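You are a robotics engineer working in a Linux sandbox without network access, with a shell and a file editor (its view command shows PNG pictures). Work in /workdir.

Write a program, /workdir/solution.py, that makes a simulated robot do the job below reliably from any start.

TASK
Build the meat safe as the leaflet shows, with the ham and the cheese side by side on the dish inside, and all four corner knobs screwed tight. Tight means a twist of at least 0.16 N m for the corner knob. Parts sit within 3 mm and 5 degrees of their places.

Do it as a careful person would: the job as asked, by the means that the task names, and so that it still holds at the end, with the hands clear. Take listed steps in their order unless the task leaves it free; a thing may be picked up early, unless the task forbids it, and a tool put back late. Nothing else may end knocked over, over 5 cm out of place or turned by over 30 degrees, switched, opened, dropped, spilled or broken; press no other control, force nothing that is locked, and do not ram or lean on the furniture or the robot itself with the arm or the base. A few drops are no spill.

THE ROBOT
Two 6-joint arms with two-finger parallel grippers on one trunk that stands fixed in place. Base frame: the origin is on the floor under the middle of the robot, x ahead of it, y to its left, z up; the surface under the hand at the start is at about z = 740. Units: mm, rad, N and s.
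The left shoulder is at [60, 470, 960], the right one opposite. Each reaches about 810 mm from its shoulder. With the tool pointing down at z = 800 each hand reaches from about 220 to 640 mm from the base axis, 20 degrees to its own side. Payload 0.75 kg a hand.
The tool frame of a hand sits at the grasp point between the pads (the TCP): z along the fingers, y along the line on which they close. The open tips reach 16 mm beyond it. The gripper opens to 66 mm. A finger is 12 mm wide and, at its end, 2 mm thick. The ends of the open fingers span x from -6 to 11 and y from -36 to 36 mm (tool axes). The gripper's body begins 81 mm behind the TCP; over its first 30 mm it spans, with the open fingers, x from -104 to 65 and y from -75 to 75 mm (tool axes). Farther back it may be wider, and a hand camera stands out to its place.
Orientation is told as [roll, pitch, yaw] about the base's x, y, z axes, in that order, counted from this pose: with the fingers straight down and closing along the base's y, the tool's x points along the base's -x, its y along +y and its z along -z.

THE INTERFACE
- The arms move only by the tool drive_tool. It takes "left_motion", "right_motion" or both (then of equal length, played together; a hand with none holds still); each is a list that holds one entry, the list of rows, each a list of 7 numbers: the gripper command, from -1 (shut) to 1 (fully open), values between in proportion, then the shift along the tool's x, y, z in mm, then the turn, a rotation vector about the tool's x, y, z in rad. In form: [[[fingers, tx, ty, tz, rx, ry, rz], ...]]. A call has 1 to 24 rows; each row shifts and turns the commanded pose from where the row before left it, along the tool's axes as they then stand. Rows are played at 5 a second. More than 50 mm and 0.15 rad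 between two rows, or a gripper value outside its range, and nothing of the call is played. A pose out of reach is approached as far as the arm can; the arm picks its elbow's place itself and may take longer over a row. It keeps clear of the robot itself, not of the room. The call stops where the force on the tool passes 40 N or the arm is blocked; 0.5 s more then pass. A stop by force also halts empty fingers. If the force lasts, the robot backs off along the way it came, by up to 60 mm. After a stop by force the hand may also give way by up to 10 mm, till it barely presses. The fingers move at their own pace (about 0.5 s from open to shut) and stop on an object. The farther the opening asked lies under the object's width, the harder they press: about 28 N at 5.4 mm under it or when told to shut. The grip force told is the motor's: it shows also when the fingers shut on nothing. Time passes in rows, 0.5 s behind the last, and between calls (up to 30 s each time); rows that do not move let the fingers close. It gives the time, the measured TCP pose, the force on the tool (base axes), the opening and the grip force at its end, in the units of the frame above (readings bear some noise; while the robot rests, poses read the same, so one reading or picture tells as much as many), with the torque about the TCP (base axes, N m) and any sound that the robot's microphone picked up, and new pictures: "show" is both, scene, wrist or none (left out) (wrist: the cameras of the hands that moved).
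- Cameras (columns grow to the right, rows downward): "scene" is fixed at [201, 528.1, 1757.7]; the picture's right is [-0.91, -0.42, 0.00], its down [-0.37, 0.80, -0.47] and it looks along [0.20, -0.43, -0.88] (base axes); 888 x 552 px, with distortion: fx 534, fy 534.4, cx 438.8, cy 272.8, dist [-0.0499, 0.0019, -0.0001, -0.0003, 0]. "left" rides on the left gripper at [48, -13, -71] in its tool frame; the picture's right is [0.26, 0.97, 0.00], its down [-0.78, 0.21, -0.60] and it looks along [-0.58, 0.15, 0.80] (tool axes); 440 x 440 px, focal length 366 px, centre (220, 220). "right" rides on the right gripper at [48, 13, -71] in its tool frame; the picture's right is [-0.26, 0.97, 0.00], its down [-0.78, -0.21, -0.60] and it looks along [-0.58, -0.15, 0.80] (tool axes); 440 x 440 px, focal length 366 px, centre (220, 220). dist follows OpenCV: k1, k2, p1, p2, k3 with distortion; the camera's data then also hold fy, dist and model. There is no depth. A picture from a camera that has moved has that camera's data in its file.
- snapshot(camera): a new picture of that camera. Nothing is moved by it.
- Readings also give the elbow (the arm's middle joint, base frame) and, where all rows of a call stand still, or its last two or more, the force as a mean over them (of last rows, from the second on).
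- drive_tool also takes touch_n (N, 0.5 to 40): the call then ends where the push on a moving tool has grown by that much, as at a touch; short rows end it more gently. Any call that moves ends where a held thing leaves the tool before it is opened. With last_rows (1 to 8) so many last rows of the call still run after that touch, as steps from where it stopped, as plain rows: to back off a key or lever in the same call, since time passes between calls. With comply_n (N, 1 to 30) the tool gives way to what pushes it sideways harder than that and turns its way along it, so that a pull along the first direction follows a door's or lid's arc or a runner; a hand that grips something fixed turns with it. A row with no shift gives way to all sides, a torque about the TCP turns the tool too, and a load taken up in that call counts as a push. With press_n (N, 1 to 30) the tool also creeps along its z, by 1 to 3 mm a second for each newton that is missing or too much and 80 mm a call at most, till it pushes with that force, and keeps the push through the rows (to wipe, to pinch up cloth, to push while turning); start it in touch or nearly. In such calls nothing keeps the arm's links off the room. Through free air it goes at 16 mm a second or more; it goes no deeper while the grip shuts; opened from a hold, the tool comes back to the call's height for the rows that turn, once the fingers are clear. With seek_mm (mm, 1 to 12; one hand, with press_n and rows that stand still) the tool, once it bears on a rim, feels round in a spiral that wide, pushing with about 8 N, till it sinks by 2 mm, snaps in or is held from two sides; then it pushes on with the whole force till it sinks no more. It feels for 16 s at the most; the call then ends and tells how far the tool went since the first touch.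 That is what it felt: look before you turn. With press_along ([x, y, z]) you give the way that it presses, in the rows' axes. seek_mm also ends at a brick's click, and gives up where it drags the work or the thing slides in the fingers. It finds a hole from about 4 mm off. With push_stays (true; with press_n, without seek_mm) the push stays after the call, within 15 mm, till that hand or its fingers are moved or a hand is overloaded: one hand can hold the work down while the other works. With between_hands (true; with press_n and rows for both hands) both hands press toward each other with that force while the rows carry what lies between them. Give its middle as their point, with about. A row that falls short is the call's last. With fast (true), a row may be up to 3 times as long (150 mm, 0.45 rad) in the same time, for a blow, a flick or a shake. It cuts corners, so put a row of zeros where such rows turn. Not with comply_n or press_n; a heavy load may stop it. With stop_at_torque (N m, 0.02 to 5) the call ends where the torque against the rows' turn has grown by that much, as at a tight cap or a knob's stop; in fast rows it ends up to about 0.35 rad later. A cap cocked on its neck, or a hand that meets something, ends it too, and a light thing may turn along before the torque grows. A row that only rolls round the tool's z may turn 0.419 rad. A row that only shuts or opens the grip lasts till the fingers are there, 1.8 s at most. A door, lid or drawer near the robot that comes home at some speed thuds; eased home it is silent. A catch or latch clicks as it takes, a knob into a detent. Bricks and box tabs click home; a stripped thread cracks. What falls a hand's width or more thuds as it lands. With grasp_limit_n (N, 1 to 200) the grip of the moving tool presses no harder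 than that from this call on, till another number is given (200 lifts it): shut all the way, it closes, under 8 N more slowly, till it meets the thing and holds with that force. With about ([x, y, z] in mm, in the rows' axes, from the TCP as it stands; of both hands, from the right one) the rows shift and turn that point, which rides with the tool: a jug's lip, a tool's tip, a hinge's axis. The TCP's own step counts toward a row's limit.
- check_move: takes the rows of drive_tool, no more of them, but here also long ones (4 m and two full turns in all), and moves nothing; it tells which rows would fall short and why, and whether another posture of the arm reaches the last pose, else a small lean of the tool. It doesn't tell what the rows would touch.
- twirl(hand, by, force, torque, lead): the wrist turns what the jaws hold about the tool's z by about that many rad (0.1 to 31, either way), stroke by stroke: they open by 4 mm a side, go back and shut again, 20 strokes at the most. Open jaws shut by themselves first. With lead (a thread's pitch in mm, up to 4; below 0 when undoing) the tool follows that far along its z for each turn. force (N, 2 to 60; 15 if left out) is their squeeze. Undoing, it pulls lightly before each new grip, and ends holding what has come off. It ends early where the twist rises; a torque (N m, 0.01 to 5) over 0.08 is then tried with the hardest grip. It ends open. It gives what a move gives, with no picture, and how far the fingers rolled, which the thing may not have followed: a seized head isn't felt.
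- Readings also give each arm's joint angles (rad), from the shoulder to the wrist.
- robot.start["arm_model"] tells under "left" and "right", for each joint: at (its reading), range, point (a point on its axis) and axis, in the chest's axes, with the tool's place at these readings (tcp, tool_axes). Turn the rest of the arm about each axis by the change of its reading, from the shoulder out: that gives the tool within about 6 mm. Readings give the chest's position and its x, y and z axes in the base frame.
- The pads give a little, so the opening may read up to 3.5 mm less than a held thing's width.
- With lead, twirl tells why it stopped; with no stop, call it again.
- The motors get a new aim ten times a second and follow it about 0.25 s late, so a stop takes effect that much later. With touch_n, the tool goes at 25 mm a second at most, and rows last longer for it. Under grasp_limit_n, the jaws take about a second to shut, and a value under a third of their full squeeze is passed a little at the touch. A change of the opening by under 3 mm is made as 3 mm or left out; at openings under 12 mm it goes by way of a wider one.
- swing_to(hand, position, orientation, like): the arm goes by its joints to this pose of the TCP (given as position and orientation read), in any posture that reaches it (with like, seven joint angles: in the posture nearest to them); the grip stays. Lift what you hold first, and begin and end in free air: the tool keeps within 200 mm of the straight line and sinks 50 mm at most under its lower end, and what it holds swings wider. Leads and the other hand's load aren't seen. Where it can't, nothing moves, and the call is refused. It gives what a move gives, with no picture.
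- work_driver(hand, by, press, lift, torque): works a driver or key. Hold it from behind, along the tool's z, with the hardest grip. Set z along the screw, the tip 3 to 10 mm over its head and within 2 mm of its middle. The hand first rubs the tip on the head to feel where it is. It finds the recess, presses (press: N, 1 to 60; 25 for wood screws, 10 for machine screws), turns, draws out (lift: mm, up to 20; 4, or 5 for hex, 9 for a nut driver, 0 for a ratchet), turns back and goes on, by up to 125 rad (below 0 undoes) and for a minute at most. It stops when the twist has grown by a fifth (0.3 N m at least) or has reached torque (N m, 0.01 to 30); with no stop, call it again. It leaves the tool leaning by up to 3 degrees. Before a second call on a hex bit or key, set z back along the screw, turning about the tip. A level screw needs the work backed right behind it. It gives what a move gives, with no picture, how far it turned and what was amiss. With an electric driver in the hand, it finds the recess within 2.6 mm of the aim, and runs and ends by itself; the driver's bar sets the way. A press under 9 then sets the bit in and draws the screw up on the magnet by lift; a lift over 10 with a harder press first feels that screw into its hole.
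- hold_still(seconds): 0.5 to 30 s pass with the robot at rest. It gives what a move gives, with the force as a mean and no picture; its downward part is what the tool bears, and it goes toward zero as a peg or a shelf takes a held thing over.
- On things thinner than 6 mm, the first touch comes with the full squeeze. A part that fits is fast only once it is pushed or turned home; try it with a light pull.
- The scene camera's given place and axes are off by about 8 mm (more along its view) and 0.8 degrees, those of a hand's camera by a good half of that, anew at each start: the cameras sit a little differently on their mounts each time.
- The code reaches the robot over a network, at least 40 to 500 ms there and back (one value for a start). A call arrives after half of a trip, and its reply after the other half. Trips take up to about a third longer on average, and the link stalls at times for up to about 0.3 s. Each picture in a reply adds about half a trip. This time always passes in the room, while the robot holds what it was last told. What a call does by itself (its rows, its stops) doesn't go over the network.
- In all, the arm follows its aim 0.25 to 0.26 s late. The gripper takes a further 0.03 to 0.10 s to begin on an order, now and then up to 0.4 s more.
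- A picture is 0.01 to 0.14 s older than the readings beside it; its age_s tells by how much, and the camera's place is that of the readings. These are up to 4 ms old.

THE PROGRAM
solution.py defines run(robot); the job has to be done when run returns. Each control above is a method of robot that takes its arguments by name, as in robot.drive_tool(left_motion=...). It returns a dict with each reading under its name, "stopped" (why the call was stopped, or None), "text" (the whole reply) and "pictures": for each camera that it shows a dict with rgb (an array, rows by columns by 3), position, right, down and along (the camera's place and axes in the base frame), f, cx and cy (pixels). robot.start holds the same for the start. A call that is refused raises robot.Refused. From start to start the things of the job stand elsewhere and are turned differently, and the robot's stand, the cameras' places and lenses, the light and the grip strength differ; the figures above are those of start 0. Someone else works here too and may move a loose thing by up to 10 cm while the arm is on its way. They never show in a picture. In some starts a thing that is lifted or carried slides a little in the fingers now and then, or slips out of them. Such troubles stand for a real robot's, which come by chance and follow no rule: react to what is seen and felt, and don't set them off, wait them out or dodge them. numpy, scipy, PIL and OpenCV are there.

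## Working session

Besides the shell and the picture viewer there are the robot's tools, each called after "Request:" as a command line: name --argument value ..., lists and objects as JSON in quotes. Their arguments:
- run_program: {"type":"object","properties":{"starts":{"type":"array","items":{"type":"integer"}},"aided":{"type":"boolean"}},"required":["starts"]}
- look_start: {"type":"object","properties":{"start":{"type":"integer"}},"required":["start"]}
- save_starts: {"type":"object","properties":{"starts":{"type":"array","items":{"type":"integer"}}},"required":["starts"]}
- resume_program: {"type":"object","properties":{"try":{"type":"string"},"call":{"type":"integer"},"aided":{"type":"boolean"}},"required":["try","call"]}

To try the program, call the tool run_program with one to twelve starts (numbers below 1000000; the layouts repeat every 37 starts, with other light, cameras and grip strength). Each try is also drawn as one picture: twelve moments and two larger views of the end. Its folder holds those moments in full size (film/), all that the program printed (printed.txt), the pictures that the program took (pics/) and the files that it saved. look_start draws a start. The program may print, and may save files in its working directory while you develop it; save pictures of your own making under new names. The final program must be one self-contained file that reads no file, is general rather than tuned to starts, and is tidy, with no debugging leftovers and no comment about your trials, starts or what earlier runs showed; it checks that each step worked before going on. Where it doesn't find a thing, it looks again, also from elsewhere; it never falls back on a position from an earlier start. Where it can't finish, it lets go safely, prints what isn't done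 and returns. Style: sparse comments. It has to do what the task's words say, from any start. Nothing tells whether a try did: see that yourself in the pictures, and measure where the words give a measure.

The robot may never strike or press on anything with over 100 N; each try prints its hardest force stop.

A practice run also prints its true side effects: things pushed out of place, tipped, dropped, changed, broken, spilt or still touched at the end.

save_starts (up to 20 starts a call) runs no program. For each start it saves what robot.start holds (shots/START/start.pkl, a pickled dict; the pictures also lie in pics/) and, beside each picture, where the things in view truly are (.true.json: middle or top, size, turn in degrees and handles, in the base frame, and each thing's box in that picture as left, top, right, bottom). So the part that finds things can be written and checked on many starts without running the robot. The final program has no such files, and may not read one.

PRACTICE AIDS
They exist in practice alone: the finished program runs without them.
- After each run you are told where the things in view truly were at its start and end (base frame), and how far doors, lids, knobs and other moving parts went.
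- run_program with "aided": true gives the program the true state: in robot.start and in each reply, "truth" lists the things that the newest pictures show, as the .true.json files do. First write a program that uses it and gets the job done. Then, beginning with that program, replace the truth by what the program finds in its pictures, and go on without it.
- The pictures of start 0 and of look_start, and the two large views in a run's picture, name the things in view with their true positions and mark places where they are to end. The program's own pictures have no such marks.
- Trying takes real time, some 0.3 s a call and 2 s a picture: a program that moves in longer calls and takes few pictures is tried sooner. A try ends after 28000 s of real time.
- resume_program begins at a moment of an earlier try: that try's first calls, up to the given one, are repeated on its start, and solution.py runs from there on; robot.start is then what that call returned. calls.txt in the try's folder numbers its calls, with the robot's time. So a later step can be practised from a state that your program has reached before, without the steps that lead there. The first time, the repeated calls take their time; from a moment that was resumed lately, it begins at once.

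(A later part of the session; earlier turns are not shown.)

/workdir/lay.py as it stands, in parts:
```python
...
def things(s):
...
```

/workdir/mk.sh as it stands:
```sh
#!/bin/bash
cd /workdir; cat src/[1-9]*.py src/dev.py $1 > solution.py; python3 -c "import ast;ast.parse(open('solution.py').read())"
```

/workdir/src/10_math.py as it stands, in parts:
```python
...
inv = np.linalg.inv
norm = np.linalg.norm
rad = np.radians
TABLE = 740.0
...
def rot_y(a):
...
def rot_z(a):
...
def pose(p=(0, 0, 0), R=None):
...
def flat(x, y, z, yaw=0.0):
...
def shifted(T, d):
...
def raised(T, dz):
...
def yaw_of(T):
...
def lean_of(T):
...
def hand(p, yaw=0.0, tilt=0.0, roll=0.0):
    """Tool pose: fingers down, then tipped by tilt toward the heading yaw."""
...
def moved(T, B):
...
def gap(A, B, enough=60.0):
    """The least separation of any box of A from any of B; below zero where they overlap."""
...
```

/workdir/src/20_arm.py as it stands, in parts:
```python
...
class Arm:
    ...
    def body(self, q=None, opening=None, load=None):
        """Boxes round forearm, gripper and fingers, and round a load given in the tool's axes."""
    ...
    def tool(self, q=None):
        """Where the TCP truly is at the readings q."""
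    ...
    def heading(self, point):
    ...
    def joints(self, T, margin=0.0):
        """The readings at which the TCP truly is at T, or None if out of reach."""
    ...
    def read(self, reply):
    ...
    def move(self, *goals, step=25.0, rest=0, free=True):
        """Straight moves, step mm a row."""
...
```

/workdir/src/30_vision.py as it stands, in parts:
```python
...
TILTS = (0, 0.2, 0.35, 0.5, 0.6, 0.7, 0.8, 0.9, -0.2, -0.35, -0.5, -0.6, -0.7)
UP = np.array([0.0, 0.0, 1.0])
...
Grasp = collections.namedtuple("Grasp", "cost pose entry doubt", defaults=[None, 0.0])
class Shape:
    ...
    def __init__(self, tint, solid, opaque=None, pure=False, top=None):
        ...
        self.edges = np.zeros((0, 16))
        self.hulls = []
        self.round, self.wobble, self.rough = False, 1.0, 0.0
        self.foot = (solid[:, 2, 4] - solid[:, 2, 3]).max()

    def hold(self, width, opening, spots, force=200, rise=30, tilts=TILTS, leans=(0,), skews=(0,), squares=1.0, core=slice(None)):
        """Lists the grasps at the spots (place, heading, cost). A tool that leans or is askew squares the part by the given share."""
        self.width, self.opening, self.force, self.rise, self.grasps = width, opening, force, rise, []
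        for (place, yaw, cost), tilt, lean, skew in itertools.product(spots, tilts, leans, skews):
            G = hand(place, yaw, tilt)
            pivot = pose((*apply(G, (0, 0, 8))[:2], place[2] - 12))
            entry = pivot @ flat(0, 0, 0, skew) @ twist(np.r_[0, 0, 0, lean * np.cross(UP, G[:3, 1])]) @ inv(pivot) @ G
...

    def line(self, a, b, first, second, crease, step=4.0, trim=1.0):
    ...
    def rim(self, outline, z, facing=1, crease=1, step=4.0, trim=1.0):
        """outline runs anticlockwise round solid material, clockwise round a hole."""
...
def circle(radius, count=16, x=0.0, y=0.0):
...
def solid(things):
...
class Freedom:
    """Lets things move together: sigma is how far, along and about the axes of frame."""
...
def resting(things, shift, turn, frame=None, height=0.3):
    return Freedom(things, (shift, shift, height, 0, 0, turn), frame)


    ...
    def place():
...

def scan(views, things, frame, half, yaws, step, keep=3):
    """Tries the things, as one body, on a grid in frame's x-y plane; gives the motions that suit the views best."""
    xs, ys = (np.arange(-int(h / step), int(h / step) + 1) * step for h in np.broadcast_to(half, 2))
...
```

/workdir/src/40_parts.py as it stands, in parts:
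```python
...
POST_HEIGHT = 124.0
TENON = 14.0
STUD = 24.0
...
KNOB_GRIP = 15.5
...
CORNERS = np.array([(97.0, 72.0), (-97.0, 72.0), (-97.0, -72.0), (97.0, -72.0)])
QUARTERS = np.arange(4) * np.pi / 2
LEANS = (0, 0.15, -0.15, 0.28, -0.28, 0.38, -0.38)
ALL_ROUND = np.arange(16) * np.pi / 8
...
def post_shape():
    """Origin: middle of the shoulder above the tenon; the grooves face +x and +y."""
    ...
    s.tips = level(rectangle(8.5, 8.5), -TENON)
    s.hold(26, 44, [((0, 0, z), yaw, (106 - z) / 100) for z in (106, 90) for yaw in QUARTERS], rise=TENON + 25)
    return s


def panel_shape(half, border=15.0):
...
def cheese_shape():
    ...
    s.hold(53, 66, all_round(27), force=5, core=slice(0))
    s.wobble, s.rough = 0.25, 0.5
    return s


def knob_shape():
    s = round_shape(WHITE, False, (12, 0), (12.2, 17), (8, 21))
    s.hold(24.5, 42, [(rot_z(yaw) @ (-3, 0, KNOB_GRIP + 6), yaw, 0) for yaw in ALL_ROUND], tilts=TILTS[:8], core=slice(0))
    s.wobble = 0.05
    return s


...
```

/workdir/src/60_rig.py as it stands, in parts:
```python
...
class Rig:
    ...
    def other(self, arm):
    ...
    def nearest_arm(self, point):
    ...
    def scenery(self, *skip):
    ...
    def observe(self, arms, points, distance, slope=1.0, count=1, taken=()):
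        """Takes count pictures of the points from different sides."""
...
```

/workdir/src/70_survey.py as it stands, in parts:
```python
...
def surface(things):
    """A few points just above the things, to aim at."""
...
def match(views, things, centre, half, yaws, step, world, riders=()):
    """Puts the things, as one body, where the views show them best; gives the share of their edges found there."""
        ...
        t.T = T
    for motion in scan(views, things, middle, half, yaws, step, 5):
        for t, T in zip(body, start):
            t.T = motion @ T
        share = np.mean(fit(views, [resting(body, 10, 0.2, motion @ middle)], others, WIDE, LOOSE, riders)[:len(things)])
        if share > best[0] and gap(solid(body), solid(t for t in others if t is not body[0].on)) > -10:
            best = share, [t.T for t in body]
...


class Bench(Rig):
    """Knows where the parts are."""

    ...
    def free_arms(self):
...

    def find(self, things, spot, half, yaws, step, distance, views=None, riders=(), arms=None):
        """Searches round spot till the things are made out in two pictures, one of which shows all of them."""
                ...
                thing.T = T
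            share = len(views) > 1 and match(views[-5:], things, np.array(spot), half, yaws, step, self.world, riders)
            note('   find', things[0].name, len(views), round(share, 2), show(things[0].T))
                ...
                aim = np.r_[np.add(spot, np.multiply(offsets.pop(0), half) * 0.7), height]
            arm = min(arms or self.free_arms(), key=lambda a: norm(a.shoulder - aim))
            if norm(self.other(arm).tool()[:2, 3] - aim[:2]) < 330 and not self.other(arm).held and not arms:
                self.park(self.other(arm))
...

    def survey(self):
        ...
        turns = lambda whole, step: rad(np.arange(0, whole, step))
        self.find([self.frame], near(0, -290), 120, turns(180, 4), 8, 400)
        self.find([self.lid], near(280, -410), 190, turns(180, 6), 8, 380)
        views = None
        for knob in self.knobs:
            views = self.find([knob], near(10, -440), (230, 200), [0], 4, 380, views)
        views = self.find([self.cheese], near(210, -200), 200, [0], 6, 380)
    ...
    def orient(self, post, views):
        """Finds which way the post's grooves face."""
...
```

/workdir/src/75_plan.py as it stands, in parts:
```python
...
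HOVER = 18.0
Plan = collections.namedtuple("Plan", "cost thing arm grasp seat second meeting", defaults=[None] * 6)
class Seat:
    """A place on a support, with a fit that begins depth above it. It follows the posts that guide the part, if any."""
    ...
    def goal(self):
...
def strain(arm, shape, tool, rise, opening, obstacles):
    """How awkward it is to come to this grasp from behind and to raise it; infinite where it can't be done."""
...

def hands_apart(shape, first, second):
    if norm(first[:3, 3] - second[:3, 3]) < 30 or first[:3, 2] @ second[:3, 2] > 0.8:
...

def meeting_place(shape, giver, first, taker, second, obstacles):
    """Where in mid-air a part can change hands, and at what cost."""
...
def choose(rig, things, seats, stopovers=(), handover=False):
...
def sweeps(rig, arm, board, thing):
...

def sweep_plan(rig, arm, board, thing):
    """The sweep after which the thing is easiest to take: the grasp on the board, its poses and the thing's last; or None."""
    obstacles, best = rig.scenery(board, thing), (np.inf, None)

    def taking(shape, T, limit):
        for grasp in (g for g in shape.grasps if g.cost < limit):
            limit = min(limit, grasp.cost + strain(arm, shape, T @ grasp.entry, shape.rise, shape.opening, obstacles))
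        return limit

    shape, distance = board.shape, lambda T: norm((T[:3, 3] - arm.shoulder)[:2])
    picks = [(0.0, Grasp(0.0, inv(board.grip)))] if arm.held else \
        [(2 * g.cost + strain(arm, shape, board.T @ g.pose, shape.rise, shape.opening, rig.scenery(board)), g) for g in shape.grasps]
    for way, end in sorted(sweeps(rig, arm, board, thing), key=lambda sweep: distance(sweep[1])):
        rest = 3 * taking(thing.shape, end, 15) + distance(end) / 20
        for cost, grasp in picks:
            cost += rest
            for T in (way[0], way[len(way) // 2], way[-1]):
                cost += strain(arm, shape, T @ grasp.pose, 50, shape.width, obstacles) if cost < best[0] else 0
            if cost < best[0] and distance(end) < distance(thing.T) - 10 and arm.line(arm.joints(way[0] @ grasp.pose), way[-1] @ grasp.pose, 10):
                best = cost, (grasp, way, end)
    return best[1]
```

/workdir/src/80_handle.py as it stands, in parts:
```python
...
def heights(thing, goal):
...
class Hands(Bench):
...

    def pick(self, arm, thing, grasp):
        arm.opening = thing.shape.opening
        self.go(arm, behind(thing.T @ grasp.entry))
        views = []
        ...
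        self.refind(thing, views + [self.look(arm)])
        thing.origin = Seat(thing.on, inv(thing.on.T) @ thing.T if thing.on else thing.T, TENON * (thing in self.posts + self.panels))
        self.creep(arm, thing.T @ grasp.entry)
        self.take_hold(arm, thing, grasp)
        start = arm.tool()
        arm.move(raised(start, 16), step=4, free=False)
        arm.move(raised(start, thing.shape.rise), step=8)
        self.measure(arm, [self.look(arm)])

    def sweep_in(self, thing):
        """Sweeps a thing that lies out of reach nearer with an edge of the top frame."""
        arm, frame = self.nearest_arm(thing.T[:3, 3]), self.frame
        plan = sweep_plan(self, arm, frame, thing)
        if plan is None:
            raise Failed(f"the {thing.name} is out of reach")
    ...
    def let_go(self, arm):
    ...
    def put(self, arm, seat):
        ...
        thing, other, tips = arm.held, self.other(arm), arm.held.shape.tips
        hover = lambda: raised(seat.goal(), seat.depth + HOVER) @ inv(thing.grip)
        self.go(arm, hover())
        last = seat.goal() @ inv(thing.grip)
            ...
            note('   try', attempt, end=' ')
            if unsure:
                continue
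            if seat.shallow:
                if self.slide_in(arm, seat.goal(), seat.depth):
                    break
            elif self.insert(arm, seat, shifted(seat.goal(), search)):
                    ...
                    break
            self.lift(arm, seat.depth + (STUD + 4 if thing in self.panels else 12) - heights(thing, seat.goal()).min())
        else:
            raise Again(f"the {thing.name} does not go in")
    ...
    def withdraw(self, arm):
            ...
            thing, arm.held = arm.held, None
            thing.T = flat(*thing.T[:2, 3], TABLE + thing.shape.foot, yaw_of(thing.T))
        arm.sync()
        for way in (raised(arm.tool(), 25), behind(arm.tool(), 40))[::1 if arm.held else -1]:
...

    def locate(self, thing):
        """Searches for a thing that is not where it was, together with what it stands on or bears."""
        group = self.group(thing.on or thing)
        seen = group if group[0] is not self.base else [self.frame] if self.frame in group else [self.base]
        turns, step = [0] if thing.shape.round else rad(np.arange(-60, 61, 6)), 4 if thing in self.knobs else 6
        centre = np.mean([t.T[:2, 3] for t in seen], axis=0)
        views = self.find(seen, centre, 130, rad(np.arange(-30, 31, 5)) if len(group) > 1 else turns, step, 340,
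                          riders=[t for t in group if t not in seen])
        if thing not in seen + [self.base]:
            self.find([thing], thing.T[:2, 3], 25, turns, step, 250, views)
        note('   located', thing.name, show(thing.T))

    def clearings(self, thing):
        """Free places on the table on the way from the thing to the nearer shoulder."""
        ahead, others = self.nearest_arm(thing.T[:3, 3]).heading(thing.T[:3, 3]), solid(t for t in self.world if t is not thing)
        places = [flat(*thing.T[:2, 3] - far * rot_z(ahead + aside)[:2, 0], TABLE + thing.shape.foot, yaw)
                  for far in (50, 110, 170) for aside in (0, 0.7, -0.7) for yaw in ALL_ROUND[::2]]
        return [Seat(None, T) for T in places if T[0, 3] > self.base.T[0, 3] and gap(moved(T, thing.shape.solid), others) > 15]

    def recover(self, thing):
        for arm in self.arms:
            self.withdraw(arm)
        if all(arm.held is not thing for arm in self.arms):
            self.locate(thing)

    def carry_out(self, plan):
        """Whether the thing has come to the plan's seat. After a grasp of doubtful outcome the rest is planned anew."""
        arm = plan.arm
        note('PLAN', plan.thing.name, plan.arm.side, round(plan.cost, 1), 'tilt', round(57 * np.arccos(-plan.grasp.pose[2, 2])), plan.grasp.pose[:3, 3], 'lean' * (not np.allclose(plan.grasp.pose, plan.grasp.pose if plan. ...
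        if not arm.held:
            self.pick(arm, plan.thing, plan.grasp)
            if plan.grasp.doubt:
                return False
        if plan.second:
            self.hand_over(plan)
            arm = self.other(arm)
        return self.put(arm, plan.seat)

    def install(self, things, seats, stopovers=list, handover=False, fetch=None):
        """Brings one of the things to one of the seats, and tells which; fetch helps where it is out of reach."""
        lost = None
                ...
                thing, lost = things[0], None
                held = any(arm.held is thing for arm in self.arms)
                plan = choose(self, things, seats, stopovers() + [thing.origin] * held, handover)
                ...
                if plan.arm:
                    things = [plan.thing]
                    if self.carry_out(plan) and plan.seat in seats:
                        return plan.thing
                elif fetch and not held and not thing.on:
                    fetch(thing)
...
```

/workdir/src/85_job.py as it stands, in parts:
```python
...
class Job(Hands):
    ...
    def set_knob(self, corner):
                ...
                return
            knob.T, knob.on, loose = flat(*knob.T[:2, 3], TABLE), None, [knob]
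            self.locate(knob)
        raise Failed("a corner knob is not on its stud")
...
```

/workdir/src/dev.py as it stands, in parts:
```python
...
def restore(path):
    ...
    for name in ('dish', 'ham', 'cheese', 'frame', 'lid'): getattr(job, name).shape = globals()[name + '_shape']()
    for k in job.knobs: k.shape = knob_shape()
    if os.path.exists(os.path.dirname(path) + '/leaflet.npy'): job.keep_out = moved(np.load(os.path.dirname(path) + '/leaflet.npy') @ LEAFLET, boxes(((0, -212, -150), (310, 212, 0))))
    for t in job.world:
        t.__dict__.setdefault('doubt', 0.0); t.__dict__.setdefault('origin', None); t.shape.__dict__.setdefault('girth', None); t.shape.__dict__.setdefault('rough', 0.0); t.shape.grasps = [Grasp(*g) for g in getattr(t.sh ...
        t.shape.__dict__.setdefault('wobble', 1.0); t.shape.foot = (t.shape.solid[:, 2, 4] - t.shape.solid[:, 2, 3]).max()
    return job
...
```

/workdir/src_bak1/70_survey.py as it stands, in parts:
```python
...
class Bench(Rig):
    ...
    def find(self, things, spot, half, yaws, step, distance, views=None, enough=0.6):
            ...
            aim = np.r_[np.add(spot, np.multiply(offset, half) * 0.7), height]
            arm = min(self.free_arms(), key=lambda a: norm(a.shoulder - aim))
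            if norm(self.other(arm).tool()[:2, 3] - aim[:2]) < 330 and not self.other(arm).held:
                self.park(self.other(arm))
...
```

View /workdir/v/s.png

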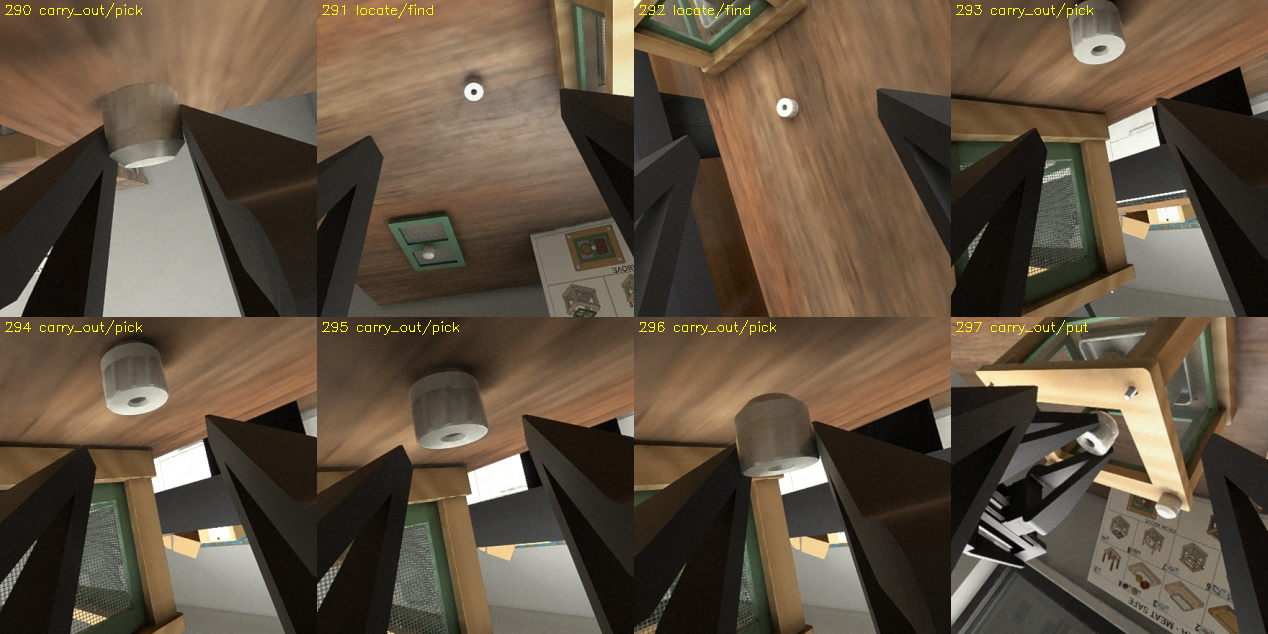

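```bash
cd /workdir; for r in 043_start111 043_start118 043_start109 043_start68 039_start100 042_start17; do echo == $r; sed -n '1,/CHECKPOINT set_ham/p' runs/$r/log.txt | grep -E -A4 "PLAN ham.*lean|SWEEP IN|located ham" | grep -E "PLAN ham|shut|located|SWEEP" | cut -c1-200; done; grep "find ham" runs/043_start1{11,18}/log.txt | head -3
```

```text
== 043_start111
PLAN ham right 7.4 tilt 36 [-2.45  0.   31.55] lean  to [-15.   0.   0.] call 137
   shut 54.9 miss [-3.49 -0.79  0.36  0.36 -0.09  0.29]
   located ham [659.3 -77.2 739.9] yaw -5.7 lean 0.0
PLAN ham right 8.1 tilt 35 [-2.89  0.54 31.55] lean  to [-15.   0.   0.] call 161
   shut 57.0 miss [-1.18 -1.81 -0.27  0.09 -0.43 -0.11]
   located ham [674.  -84.4 740. ] yaw -10.8 lean 0.0
PLAN ham right 8.8 tilt 41 [-2.96  0.54 31.4 ] lean  to [-15.   0.   0.] call 183
   shut 58.3 miss [-1.42 -0.66  0.3   0.32 -0.32  0.29]
   located ham [687.2 -92.1 739.9] yaw -20.3 lean 0.0
PLAN ham right 9.9 tilt 46 [-3.03  0.55 31.16] lean  to [-15.   0.   0.] call 206
   shut 58.3 miss [-0.13 -1.06  0.17 -0.02  0.14 -0.08]
   located ham [ 706.2 -106.7  739.9] yaw -13.9 lean 0.0
PLAN ham right 13.0 tilt 46 [ -3.03 -19.45  32.96] lean  to [-15.   0.   0.] call 262
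   shut 57.4 miss [-2.73 -0.53 -0.27  0.18  0.02  0.34]
   located ham [ 707.5 -117.7  739.9] yaw -28.8 lean 0.0
PLAN ham right 10.3 tilt 47 [ -2.45 -10.    31.16] lean  to [-15.   0.   0.] call 287
   shut 55.5 miss [-1.68  0.53  0.15 -0.34 -0.12  0.48]
   located ham [ 709.  -124.6  739.9] yaw -32.7 lean 0.0
PLAN ham right 9.0 tilt 41 [ -2.45 -10.    31.4 ] lean  to [-15.   0.   0.] call 310
   shut 56.1 miss [-0.81 -2.36  0.43  0.34 -0.25 -0.34]
== 043_start118
PLAN ham right 8.0 tilt 30 [-2.82  0.53 31.6 ] lean  to [-15.   0.   0.] call 200
   shut 57.1 miss [-2.28 -0.51 -0.07  0.1  -0.27 -0.28]
   located ham [655.1 -60.5 739.9] yaw -14.7 lean 0.0
PLAN ham right 9.3 tilt 41 [-2.96  0.54 31.4 ] lean  to [-15.   0.   0.] call 224
   shut 57.5 miss [-1.7  -2.49  0.59  0.44 -0.51  0.32]
   located ham [669.2 -69.2 740. ] yaw -22.7 lean 0.0
PLAN ham right 11.2 tilt 41 [-2.96 -9.46 31.4 ] lean  to [-15.   0.   0.] call 246
   shut 58.0 miss [-1.27 -0.76  0.25  0.07 -0.26  0.02]
   located ham [666.5 -78.  740. ] yaw -27.8 lean 0.0
PLAN ham right 9.7 tilt 41 [-2.96  0.54 31.4 ] lean  to [-15.   0.   0.] call 270
   shut 58.2 miss [-0.05 -1.87 -0.04  0.18  0.11  0.1 ]
== 043_start109
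PLAN ham right 3.0 tilt 16 [ 2.45 -0.   31.22] lean  to [35.  0.  0.] call 137
   shut 55.5 miss [-0.22  0.88  0.06  0.    0.1   0.29]
== 043_start68
SWEEP IN [28.15 71.3   7.  ] tilt 0.8 [584.6  19.1 800.7] yaw -172.7 lean 18.9 [ 621.2 -104.9  800.7] yaw 170.1 lean 18.9 [ 686.  -245.1  740. ] yaw -9.9 lean 0.0
   shut 36.6 miss [ 0.96  0.01 -0.53 -0.09  0.16  0.16]
   located ham [ 687.9 -242.7  740. ] yaw -9.0 lean 0.0
PLAN ham right 6.9 tilt 35 [-1.82  0.   29.92] lean  to [-15.   0.   0.] call 227
   shut 54.2 miss [-0.91 -0.91 -0.4  -0.17  0.05 -0.25]
== 039_start100
PLAN ham right 6.3 tilt 22 [ 1.82 -0.   29.88] lean  to [-15.   0.   0.] call 134
   shut 53.6 miss [-0.52 -0.73 -0.15 -0.2  -0.1   0.07]
== 042_start17
SWEEP IN [-56.3 -71.3   7. ] tilt 0.6999999999999998 [541.4  66.1 800.6] yaw 18.5 lean 18.9 [605.9   1.6 800.6] yaw -6.7 lean 18.9 [ 678.3 -134.8  740. ] yaw -6.7 lean 0.0
   shut 36.4 miss [-0.03 -0.68 -0.94 -0.12  0.2  -0.19]
   located ham [ 678.4 -129.8  739.9] yaw -6.6 lean 0.0
PLAN ham right 7.6 tilt 41 [-2.45  0.   31.4 ] lean  to [-15.   0.   0.] call 326
   shut 55.9 miss [-0.47 -0.87  0.71  0.04  0.09  0.07]
   located ham [ 692.  -131.8  740. ] yaw -9.9 lean 0.0
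PLAN ham right 8.7 tilt 35 [-2.89  0.54 31.55] lean  to [-15.   0.   0.] call 349
   shut 58.0 miss [-0.71  0.24  0.72 -0.28 -0.04  0.07]
   located ham [ 700.8 -133.9  740. ] yaw -16.6 lean 0.0
PLAN ham right 9.1 tilt 41 [-2.96  0.54 31.4 ] lean  to [-15.   0.   0.] call 370
   shut 57.5 miss [-2.88  0.46  1.07  0.39 -0.02  0.18]
runs/043_start111/log.txt:   find ham 2 0.88 [645.9 -72.9 739.9] yaw -4.5 lean 0.0
runs/043_start111/log.txt:   refind ham [52] share 0.82 of 40 moved [-3.24 -3.15 -0.23 -0.   -0.   -0.46]
runs/043_start111/log.txt:   refind ham [52, 53] share 0.86 of 43 moved [-0.17 -0.36 -0.27 -0.   -0.   -0.21]
```

```bash
cd /workdir; python3 - <<'EOF'
from sub import sub, between
# vision: scan as a generator, world-aligned resting, hold with depth
sub('src/30_vision.py',
 ('''def scan(views, things, frame, half, yaws, step, keep=3):
    """Tries the things, as one body, on a grid in frame's x-y plane; gives the motions that suit the views best."""''',
  '''def scan(views, things, frame, half, yaws, step, keep=3):
    """Tries the things, as one body, on a grid in frame's x-y plane; gives the motions that suit the views best, in order."""'''),
 ('''    return Freedom(things, (shift, shift, height, 0, 0, turn), frame)''',
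  '''    return Freedom(things, (shift, shift, height, 0, 0, turn), pose(things[0].T[:3, 3]) if frame is None else frame)'''),
 ('''        self.hulls = []
        self.round, self.wobble, self.rough = False, 1.0, 0.0
        self.foot = (solid[:, 2, 4] - solid[:, 2, 3]).max()
''', '''        self.hulls, self.grasps, self.falls = [], [], ()
        self.round, self.wobble, self.rough = False, 1.0, 0.0

    def on_table(self, x, y, yaw=0.0, fall=0.0):
        """The part's pose on the table, standing or fallen over toward yaw."""
        B = moved(pose(R=rot_y(fall)), self.solid)
        return pose((x, y, TABLE - (B[:, 2, 3] - (np.abs(B[:, 2, :3]) * B[:, :, 4]).sum(1)).min()), rot_z(yaw) @ rot_y(fall))
'''),
 ('''    def hold(self, width, opening, spots, force=200, rise=30, tilts=TILTS, leans=(0,), skews=(0,), squares=1.0, core=slice(None)):
        """Lists the grasps at the spots (place, heading, cost). A tool that leans or is askew squares the part by the given share."""
        self.width, self.opening, self.force, self.rise, self.grasps = width, opening, force, rise, []
''', '''    def hold(self, width, opening, spots, force=200, rise=30, tilts=TILTS, leans=(0,), skews=(0,), squares=1.0, core=slice(None), short=0):
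        """Adds grasps at the spots (place, heading, cost). A tool that leans or is askew squares the part by the given share."""
        self.width, self.opening, self.force, self.rise = width, opening, force, rise
'''),
 ("G = hand(place, yaw, tilt)\n", "G = hand(place, yaw, tilt) @ pose((0, 0, -short))\n"))
sub('src/40_parts.py',
 ('''    s.hold(26, 44, [((0, 0, z), yaw, (106 - z) / 100) for z in (106, 90) for yaw in QUARTERS], rise=TENON + 25)
''', '''    s.hold(26, 44, [((0, 0, z), yaw, (106 - z) / 100) for z in (106, 90) for yaw in QUARTERS], rise=TENON + 25)
    s.hold(26, 44, [((0, 0, 80), yaw, 2) for yaw in QUARTERS], rise=TENON + 25, tilts=(0.8, 0.95, SIDEWAYS), short=8)
    s.falls = (SIDEWAYS,)
'''),
 ('''    s.wobble, s.rough = 0.25, 0.5
''', '''    s.hold(53, 66, [((0, 0, 20), yaw, 2) for yaw in QUARTERS], force=5, tilts=(SIDEWAYS,), core=slice(0))
    s.wobble, s.rough, s.falls = 0.25, 0.5, (SIDEWAYS,)
'''),
 ('''    s.hold(24.5, 42, [(rot_z(yaw) @ (-3, 0, KNOB_GRIP + 6), yaw, 0) for yaw in ALL_ROUND], tilts=TILTS[:8], core=slice(0))
    s.wobble = 0.05
''', '''    s.rim(circle(3.6, 12)[::-1], 0, facing=-1, trim=0)
    for z, short, tilts in ((KNOB_GRIP, 7, TILTS[:8]), (12, 9, (0.95, SIDEWAYS)), (7, 8, (2.2, 2.35))):
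        s.hold(24.5, 42, [((0, 0, z), yaw, short - 7) for yaw in ALL_ROUND], tilts=tilts, core=slice(0), short=short)
    s.wobble, s.falls = 0.05, (SIDEWAYS, np.pi)
'''),
 ("QUARTERS = np.arange(4) * np.pi / 2\n", "SIDEWAYS = np.pi / 2\nQUARTERS = np.arange(4) * np.pi / 2\n"))
sub('src/70_survey.py',
 ('''    for motion in scan(views, things, middle, half, yaws, step, 5):
''', '''    room, taken = solid(body), solid(t for t in others if t is not body[0].on)
    for motion in [m for m in scan(views, things, middle, half, yaws, step, 40) if gap(moved(m, room), taken) > -8][:6]:
'''),
 ("gap(solid(body), solid(t for t in others if t is not body[0].on)) > -10", "gap(solid(body), taken) > -10"),
 ('''class Bench(Rig):''', '''def match_fallen(views, things, centre, half, yaws, step, world, riders=()):
    """The same for one thing on the table that may have fallen over."""
    thing, tried = things[0], []
    for fall in (0, *thing.shape.falls):
        thing.T = thing.shape.on_table(*centre[:2], yaw_of(thing.T) * (not fall), fall)
        turns = np.arange(0, 2 * np.pi, 0.7 * step / thing.shape.solid[:, :, 4].max()) if fall == SIDEWAYS else yaws
        tried.append((match(views, things, centre, half, turns, step, world, riders) - 0.04 * (fall > 0), thing.T))
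    note('   fallen', np.round([t[0] for t in tried], 2))
    share, thing.T = max(tried, key=lambda t: t[0])
    return share


class Bench(Rig):'''),
 ("views=None, riders=(), arms=None):", "views=None, riders=(), matcher=match):"),
 ("share = len(views) > 1 and match(views[-5:]", "share = len(views) > 1 and matcher(views[-5:]"),
 ("min(arms or self.free_arms(), key", "min(self.free_arms(), key"),
 (" and not self.other(arm).held and not arms:", " and not self.other(arm).held:"),
 ('''        self.find([self.frame], near(0, -290), 120, turns(180, 4), 8, 400)
        self.find([self.lid], near(280, -410), 190, turns(180, 6), 8, 380)
        views = None
''', '''        views = self.find([self.frame], near(0, -290), 120, turns(180, 4), 8, 400)[-1:]
        self.find([self.lid], near(280, -410), 190, turns(180, 6), 8, 380)
        views += self.observe([self.right], (*near(100, -420), TABLE), 420, 1.3)
        views += self.observe([self.right], (*near(0, -480), TABLE), 380, 1.1, taken=views[-1:])
'''),
 ("near(10, -440), (230, 200)", "near(50, -440), (250, 200)"))
s = open('src/75_plan.py').read()
i = s.index('def sweep_plan(')
s = s[:i] + '''def sweep_plan(rig, arm, board, thing):
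    """The sweep after which the thing is easiest to take: the grasp on the board, its poses and the thing's last; or None."""
    shape, obstacles, best = board.shape, rig.scenery(board, thing), (np.inf, None)
    distance = lambda T: norm((T[:3, 3] - arm.shoulder)[:2])
    picks = [(0.0, Grasp(0.0, inv(board.grip)))] if arm.held else \\
        [(2 * g.cost + strain(arm, shape, board.T @ g.pose, shape.rise, shape.opening, rig.scenery(board)), g) for g in shape.grasps]
    for way, end in sorted(sweeps(rig, arm, board, thing), key=lambda sweep: distance(sweep[1])):
        rest = 3 * taking(arm, thing.shape, end, obstacles) + distance(end) / 20
        for cost, grasp in picks:
            cost += rest
            for T in (way[0], way[len(way) // 2], way[-1]):
                cost += strain(arm, shape, T @ grasp.pose, 50, shape.width, obstacles) if cost < best[0] else 0
            if cost < best[0] and distance(end) < distance(thing.T) - 10 and arm.line(arm.joints(way[0] @ grasp.pose), way[-1] @ grasp.pose, 10):
                best = cost, (grasp, way, end)
    return best[1]


def drag_plan(rig, arm, start):
    """Where to draw the poorly held thing from start, over the table, for a much better grasp; or None."""
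    shape, obstacles, grip = arm.held.shape, rig.scenery(arm.held), inv(arm.tool()) @ start
    room = lambda q: gap(arm.body(q, load=moved(grip, shape.solid)), obstacles[1:], 8)
    best = taking(arm, shape, start, obstacles) - 1.5, None
    for far, aside, turn in itertools.product((85, 60, 40, 25), (0, 0.4, -0.4, 0.8, -0.8), (0, 0.3, -0.3, 0.55, -0.55)):
        end = shifted(start, -far * rot_z(arm.heading(start[:3, 3]) + aside)[:, 0]) @ flat(0, 0, 0, turn)
        way = arm.line(arm.q, end @ inv(grip), 15)
        if way and min(map(room, way)) > room(arm.q) - 1:
            best = min(best, (taking(arm, shape, end, obstacles, best[0]) + abs(turn), end), key=lambda b: b[0])
    return best[1]


def regrasp_plan(rig, arm):
    """A way to pass the held thing to the other hand, however that one comes to hold it."""
    thing, first = arm.held, inv(arm.held.grip)
    for second in (g for g in thing.shape.grasps if hands_apart(thing.shape, first, g.pose)):
        cost, T = meeting_place(thing.shape, arm, first, rig.other(arm), second.pose, rig.scenery(thing))
        if T is not None:
            return Plan(cost, thing, arm, Grasp(0.0, first), None, second, T)
    return Plan(np.inf)
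'''
s = s.replace('''def hands_apart(''', '''def taking(arm, shape, T, obstacles, limit=15.0):
    """The cost of the easiest grasp on a part at T."""
    for grasp in (g for g in shape.grasps if g.cost < limit):
        limit = min(limit, grasp.cost + strain(arm, shape, T @ grasp.entry, shape.rise, shape.opening, obstacles))
    return limit


def hands_apart(''')
open('src/75_plan.py', 'w').write(s)
sub('src/80_handle.py',
 ('''        self.creep(arm, thing.T @ grasp.entry)
        self.take_hold(arm, thing, grasp)
        start = arm.tool()
        arm.move(raised(start, 16), step=4, free=False)
''', '''        self.creep(arm, thing.T @ grasp.entry)
        self.take_hold(arm, thing, grasp)
        start, stood = arm.tool(), thing.origin.goal()
        end = drag_plan(self, arm, stood) if grasp.doubt and not thing.origin.support else None
        if end is not None:
            note('   DRAG', show(stood), show(end))
            arm.move(end @ inv(stood) @ start, step=5, free=False)
            self.let_go(arm)
            thing.T = end
            return self.locate(thing)
        arm.move(raised(start, 16), step=4, free=False)
'''),
 ('''    def pick(self, arm, thing, grasp):
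''', '''    def pick(self, arm, thing, grasp):
        """Takes the thing up; where the grasp is a poor one, only draws it nearer if that helps."""
'''),
 ("TENON * (thing in self.posts + self.panels))", "TENON * (thing in self.posts + self.panels and bool(thing.on)))"),
 ('''        hover = lambda: raised(seat.goal(), seat.depth + HOVER) @ inv(thing.grip)
''', '''        aside = np.zeros(3)
        if seat.depth == POST_HEIGHT:  # A panel waits beside its line, clear of the studs.
            aside = 24 * seat.goal()[:3, 1] * np.sign(seat.goal()[:3, 1] @ (arm.shoulder - seat.goal()[:3, 3]))
        hover = lambda: shifted(seat.goal(), aside + (seat.depth + HOVER) * UP) @ inv(thing.grip)
'''),
 ('''            if unsure:
                continue
''', '''            if unsure:
                continue
            if aside.any():
                arm.move(hover(), step=8)
'''),
 ('''            self.lift(arm, seat.depth + (STUD + 4 if thing in self.panels else 12) - heights(thing, seat.goal()).min())
''', '''            self.lift(arm, max(8, seat.depth + 12 - heights(thing, seat.goal()).min()))
            if aside.any() and heights(thing, seat.goal()).mean() > seat.depth:
                arm.move(shifted(arm.tool(), aside), step=8, free=False)
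'''),
 ("            thing.T = flat(*thing.T[:2, 3], TABLE + thing.shape.foot, yaw_of(thing.T))\n", "            thing.T = thing.shape.on_table(*thing.T[:2, 3], yaw_of(thing.T))\n"),
 ("        return self.put(arm, plan.seat)\n", "        return bool(plan.seat) and self.put(arm, plan.seat)\n"),
 ("'to', plan.seat.place[:3, 3],", "'to', plan.seat and show(plan.seat.place),"))
s = open('src/80_handle.py').read()
a, b = s.index('    def locate(self'), s.index('    def recover(self')
s = s[:a] + '''    def locate(self, thing):
        """Searches for a thing that is not where it was, together with what it stands on or bears."""
        group = self.group(thing.on or thing)
        turns, step = [0] if thing.shape.round else rad(np.arange(-60, 61, 6)), 4 if thing in self.knobs else 6
        if len(group) > 1:
            seen = group if group[0] is not self.base else [self.frame] if self.frame in group else [self.base]
            views = self.find(seen, np.mean([t.T[:2, 3] for t in seen], axis=0), 130, rad(np.arange(-30, 31, 5)), 6, 340,
                              riders=[t for t in group if t not in seen])
            with suppress(Failed):
                return thing in seen + [self.base] or self.find([thing], thing.T[:2, 3], 25, turns, step, 250, views)
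        thing.on, spot = None, thing.T[:2, 3]
        try:
            views = self.find([thing], spot, 130, turns, step, 340, matcher=match_fallen)
        except Failed:
            views = self.find([thing], spot, 330, turns, step, 430, matcher=match_fallen)
        if thing.shape.falls:
            close = self.observe(self.free_arms(), surface([thing]), 240 if thing in self.posts else 170, 0.9, 2)
            match_fallen(close or views, [thing], thing.T[:2, 3], 30, turns, 3, self.world)
            if thing in self.posts:
                self.orient(thing, close + views)
        note('   located', thing.name, show(thing.T))

    def clearings(self, thing, lying=False):
        """Free places on the table between the thing and the nearer shoulder, to stand it on or to lay it crosswise."""
        shape, places = thing.shape, []
        ahead, others = self.nearest_arm(thing.T[:3, 3]).heading(thing.T[:3, 3]), self.scenery(thing)[2:]
        for far, aside in [(0, 0), *itertools.product((55, 110, 170), (0, 0.7, -0.7, 1.7, -1.7))]:
            x, y = thing.T[:2, 3] - far * rot_z(ahead + aside)[:2, 0]
            if lying:
                places += [shape.on_table(x, y, ahead + turn, SIDEWAYS) @ flat(0, 0, 0, roll) for turn in QUARTERS[1::2]
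                           for roll in (ALL_ROUND if shape.round else QUARTERS)]
            elif thing not in self.posts + self.panels:
                places += [shape.on_table(x, y, yaw) for yaw in ALL_ROUND[::2]]
        return [Seat(None, T) for T in places if T[0, 3] > self.base.T[0, 3] - 40 and gap(moved(T, shape.solid), others) > 15]

    def plans(self, things, seats, stopovers, handover):
        """Plans for the next move of one of the things, the more direct first."""
        thing = things[0]
        holders = [arm for arm in self.arms if arm.held is thing]
        yield choose(self, things, seats, stopovers + [thing.origin] * len(holders), handover)
        if lean_of(thing.T) > 1 and not holders:
            yield choose(self, [thing], stopovers + self.clearings(thing))
            yield choose(self, [thing], self.clearings(thing, lying=True))
        yield choose(self, [thing], seats, self.clearings(thing))
        if holders and handover:
            yield regrasp_plan(self, holders[0])
        if holders:
            yield choose(self, [thing], [thing.origin], handover=handover)

''' + s[b:]
a, b = s.index('                held = any(arm.held is thing'), s.index('                    things = [plan.thing]')
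s = s[:a] + '''                plan = next((p for p in self.plans(things, seats, stopovers(), handover) if p.arm), None)
                if plan:
''' + s[b:]
s = s.replace("elif fetch and not held and not thing.on:", "elif fetch and len(self.free_arms()) == 2 and not thing.on:")
open('src/80_handle.py', 'w').write(s)
sub('src/85_job.py', ("            knob.T, knob.on, loose = flat(*knob.T[:2, 3], TABLE), None, [knob]\n", "            knob.on, loose = None, [knob]\n"))
sub('src/dev.py', ("t.shape.foot = (t.shape.solid[:, 2, 4] - t.shape.solid[:, 2, 3]).max()", "t.shape.__dict__.setdefault('falls', ())"),
    ("    for k in job.knobs: k.shape = knob_shape()\n", "    for k in job.knobs: k.shape = knob_shape()\n    for k in job.posts: k.shape = post_shape()\n"))
EOF
grep -n "foot\b" src/*.py | grep -v '"""' | head; ./mk.sh exp6.py; cat t3.py
```

```text
src/85_job.py:10:def on_knob(foot, heading, tilt):
src/85_job.py:12:    return hand(foot + (KNOB_GRIP + tilt) * UP, heading, tilt) @ pose((0, 0, -7))
src/85_job.py:60:        foot, obstacles, options = knob.T[:3, 3], self.scenery(knob), []
src/85_job.py:63:                low, high = (arm.joints(raised(on_knob(foot, heading, tilt), z), 0.1) for z in (-THREAD, 3))
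src/85_job.py:66:            ahead = arm.heading(foot)
src/85_job.py:68:            if all(ends) and arm.joints(behind(on_knob(foot, ahead, tilt), 30), 0.03) is not None:
src/85_job.py:69:                gain = (ends[0][-1] - ends[1][-1]) * (1 - 0.6 * tilt) - norm(foot - arm.shoulder) / 1000
src/85_job.py:75:    def orbit(self, arc, foot, heading, free=True):
src/85_job.py:81:            arm.follow([self.reach(arm, on_knob(foot, h, arc.tilt)) for h in headings], free=free)
src/85_job.py:98:        foot = knob.T[:3, 3] + (miss[2] - PITCH) * UP
from off import *
from lay import things
import time
def setup(s):
    j=Job(FakeRobot(s)); T=things(s); g=lambda n:[t for t in T if n in t['name']]
    P=lambda t,z:flat(t['centre'][0],t['centre'][1],z,rad(t['yaw']))
    j.base.T=P(g('safe base')[0],768.6)
    if j.base.T[1,0]<0: j.base.T=j.base.T@flat(0,0,0,np.pi)
    j.world=[j.base]
    for th,n,z in ((j.dish,'dish',740),(j.ham,'ham',740),(j.cheese,'cheese',740),(j.frame,'frame',752),(j.lid,'lid',746)):
        th.T=P(g(n)[0],z); j.world.append(th)
    posts=sorted(g('corner post'),key=lambda t:t['centre'][0])
    for th,t in zip(j.posts,posts): th.T=P(t,762); j.world.append(th)
    pn=sorted(g('panel'),key=lambda t:t['centre'][1])
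    for th,t in zip(j.panels,pn): th.T=P(t,748); j.world.append(th)
    d=j.posts[-1].T[:3,3]-j.posts[0].T[:3,3]
    j.post_rack.shape=rack_shape(115,25,RACK_TOP); j.post_rack.T=flat(*np.mean([p.T[:2,3] for p in j.posts],0),740,np.arctan2(d[1],d[0]))
    j.panel_rack.T=flat(*np.mean([p.T[:2,3] for p in j.panels],0),740,yaw_of(j.panels[0].T)); j.world+=[j.post_rack,j.panel_rack]
    x,y=j.base.T[:2,3]
    j.keep_out = moved(pose((x+305,y, TABLE), rot_y(-np.pi / 4)), boxes(((0, -215, -200), (400, 215, 0))))
    for arm in j.arms:
        side = np.sign(arm.shoulder[1]); arm.q=arm.joints(hand((290, 430 * side, 1090), -0.2 * side))
    return j
def desc(p):
    if not p.arm: return '--NONE--'
    tl=lambda G:np.degrees(np.arccos(-G[2,2]))*(1 if G[2,0]<=0 else -1)
    return f"{p.arm.side[0]}{tl(p.grasp.pose):+03.0f}"+('L' if not np.allclose(p.grasp.pose,p.grasp.entry) else '')+(f">{tl(p.second.pose):+03.0f}" if p.meeting is not None else '')+f" {p.cost:3.1f}"
def fake_install(j,out):
    def install(things,seats,stopovers=lambda:(),handover=False):
        txt=''
        for _ in range(3):
            p=choose(j,things,seats,stopovers(),handover); txt+=desc(p); th=p.thing or things[0]
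            if not p.arm: txt+=f"{th.name}{[round(norm(th.T[:2,3]-a.shoulder[:2])) for a in j.arms]}y{np.degrees(yaw_of(th.T)):.0f}"
            seat=p.seat or seats[0]; th.T=seat.goal(); th.on=seat.support; things=[th]
            if seat in seats: break
            txt+='+'
        out.append(txt); return th
    j.install=install
if __name__=='__main__':
  for s in eval(sys.argv[1]):
    j=setup(s); t0=time.time(); out=[]; fake_install(j,out)
    j.set_dish(); j.set_ham(); j.set_cheese()
    if len(sys.argv)>2:
        for k in (2,3,1,0): j.set_post(k)
        for k in (3,2,0,1): j.set_panel(k)
        j.set_frame()
    print(f'{s:2d}',j.base.T[:2,3],'|'.join(out),f'{time.time()-t0:.0f}s',flush=True)
```

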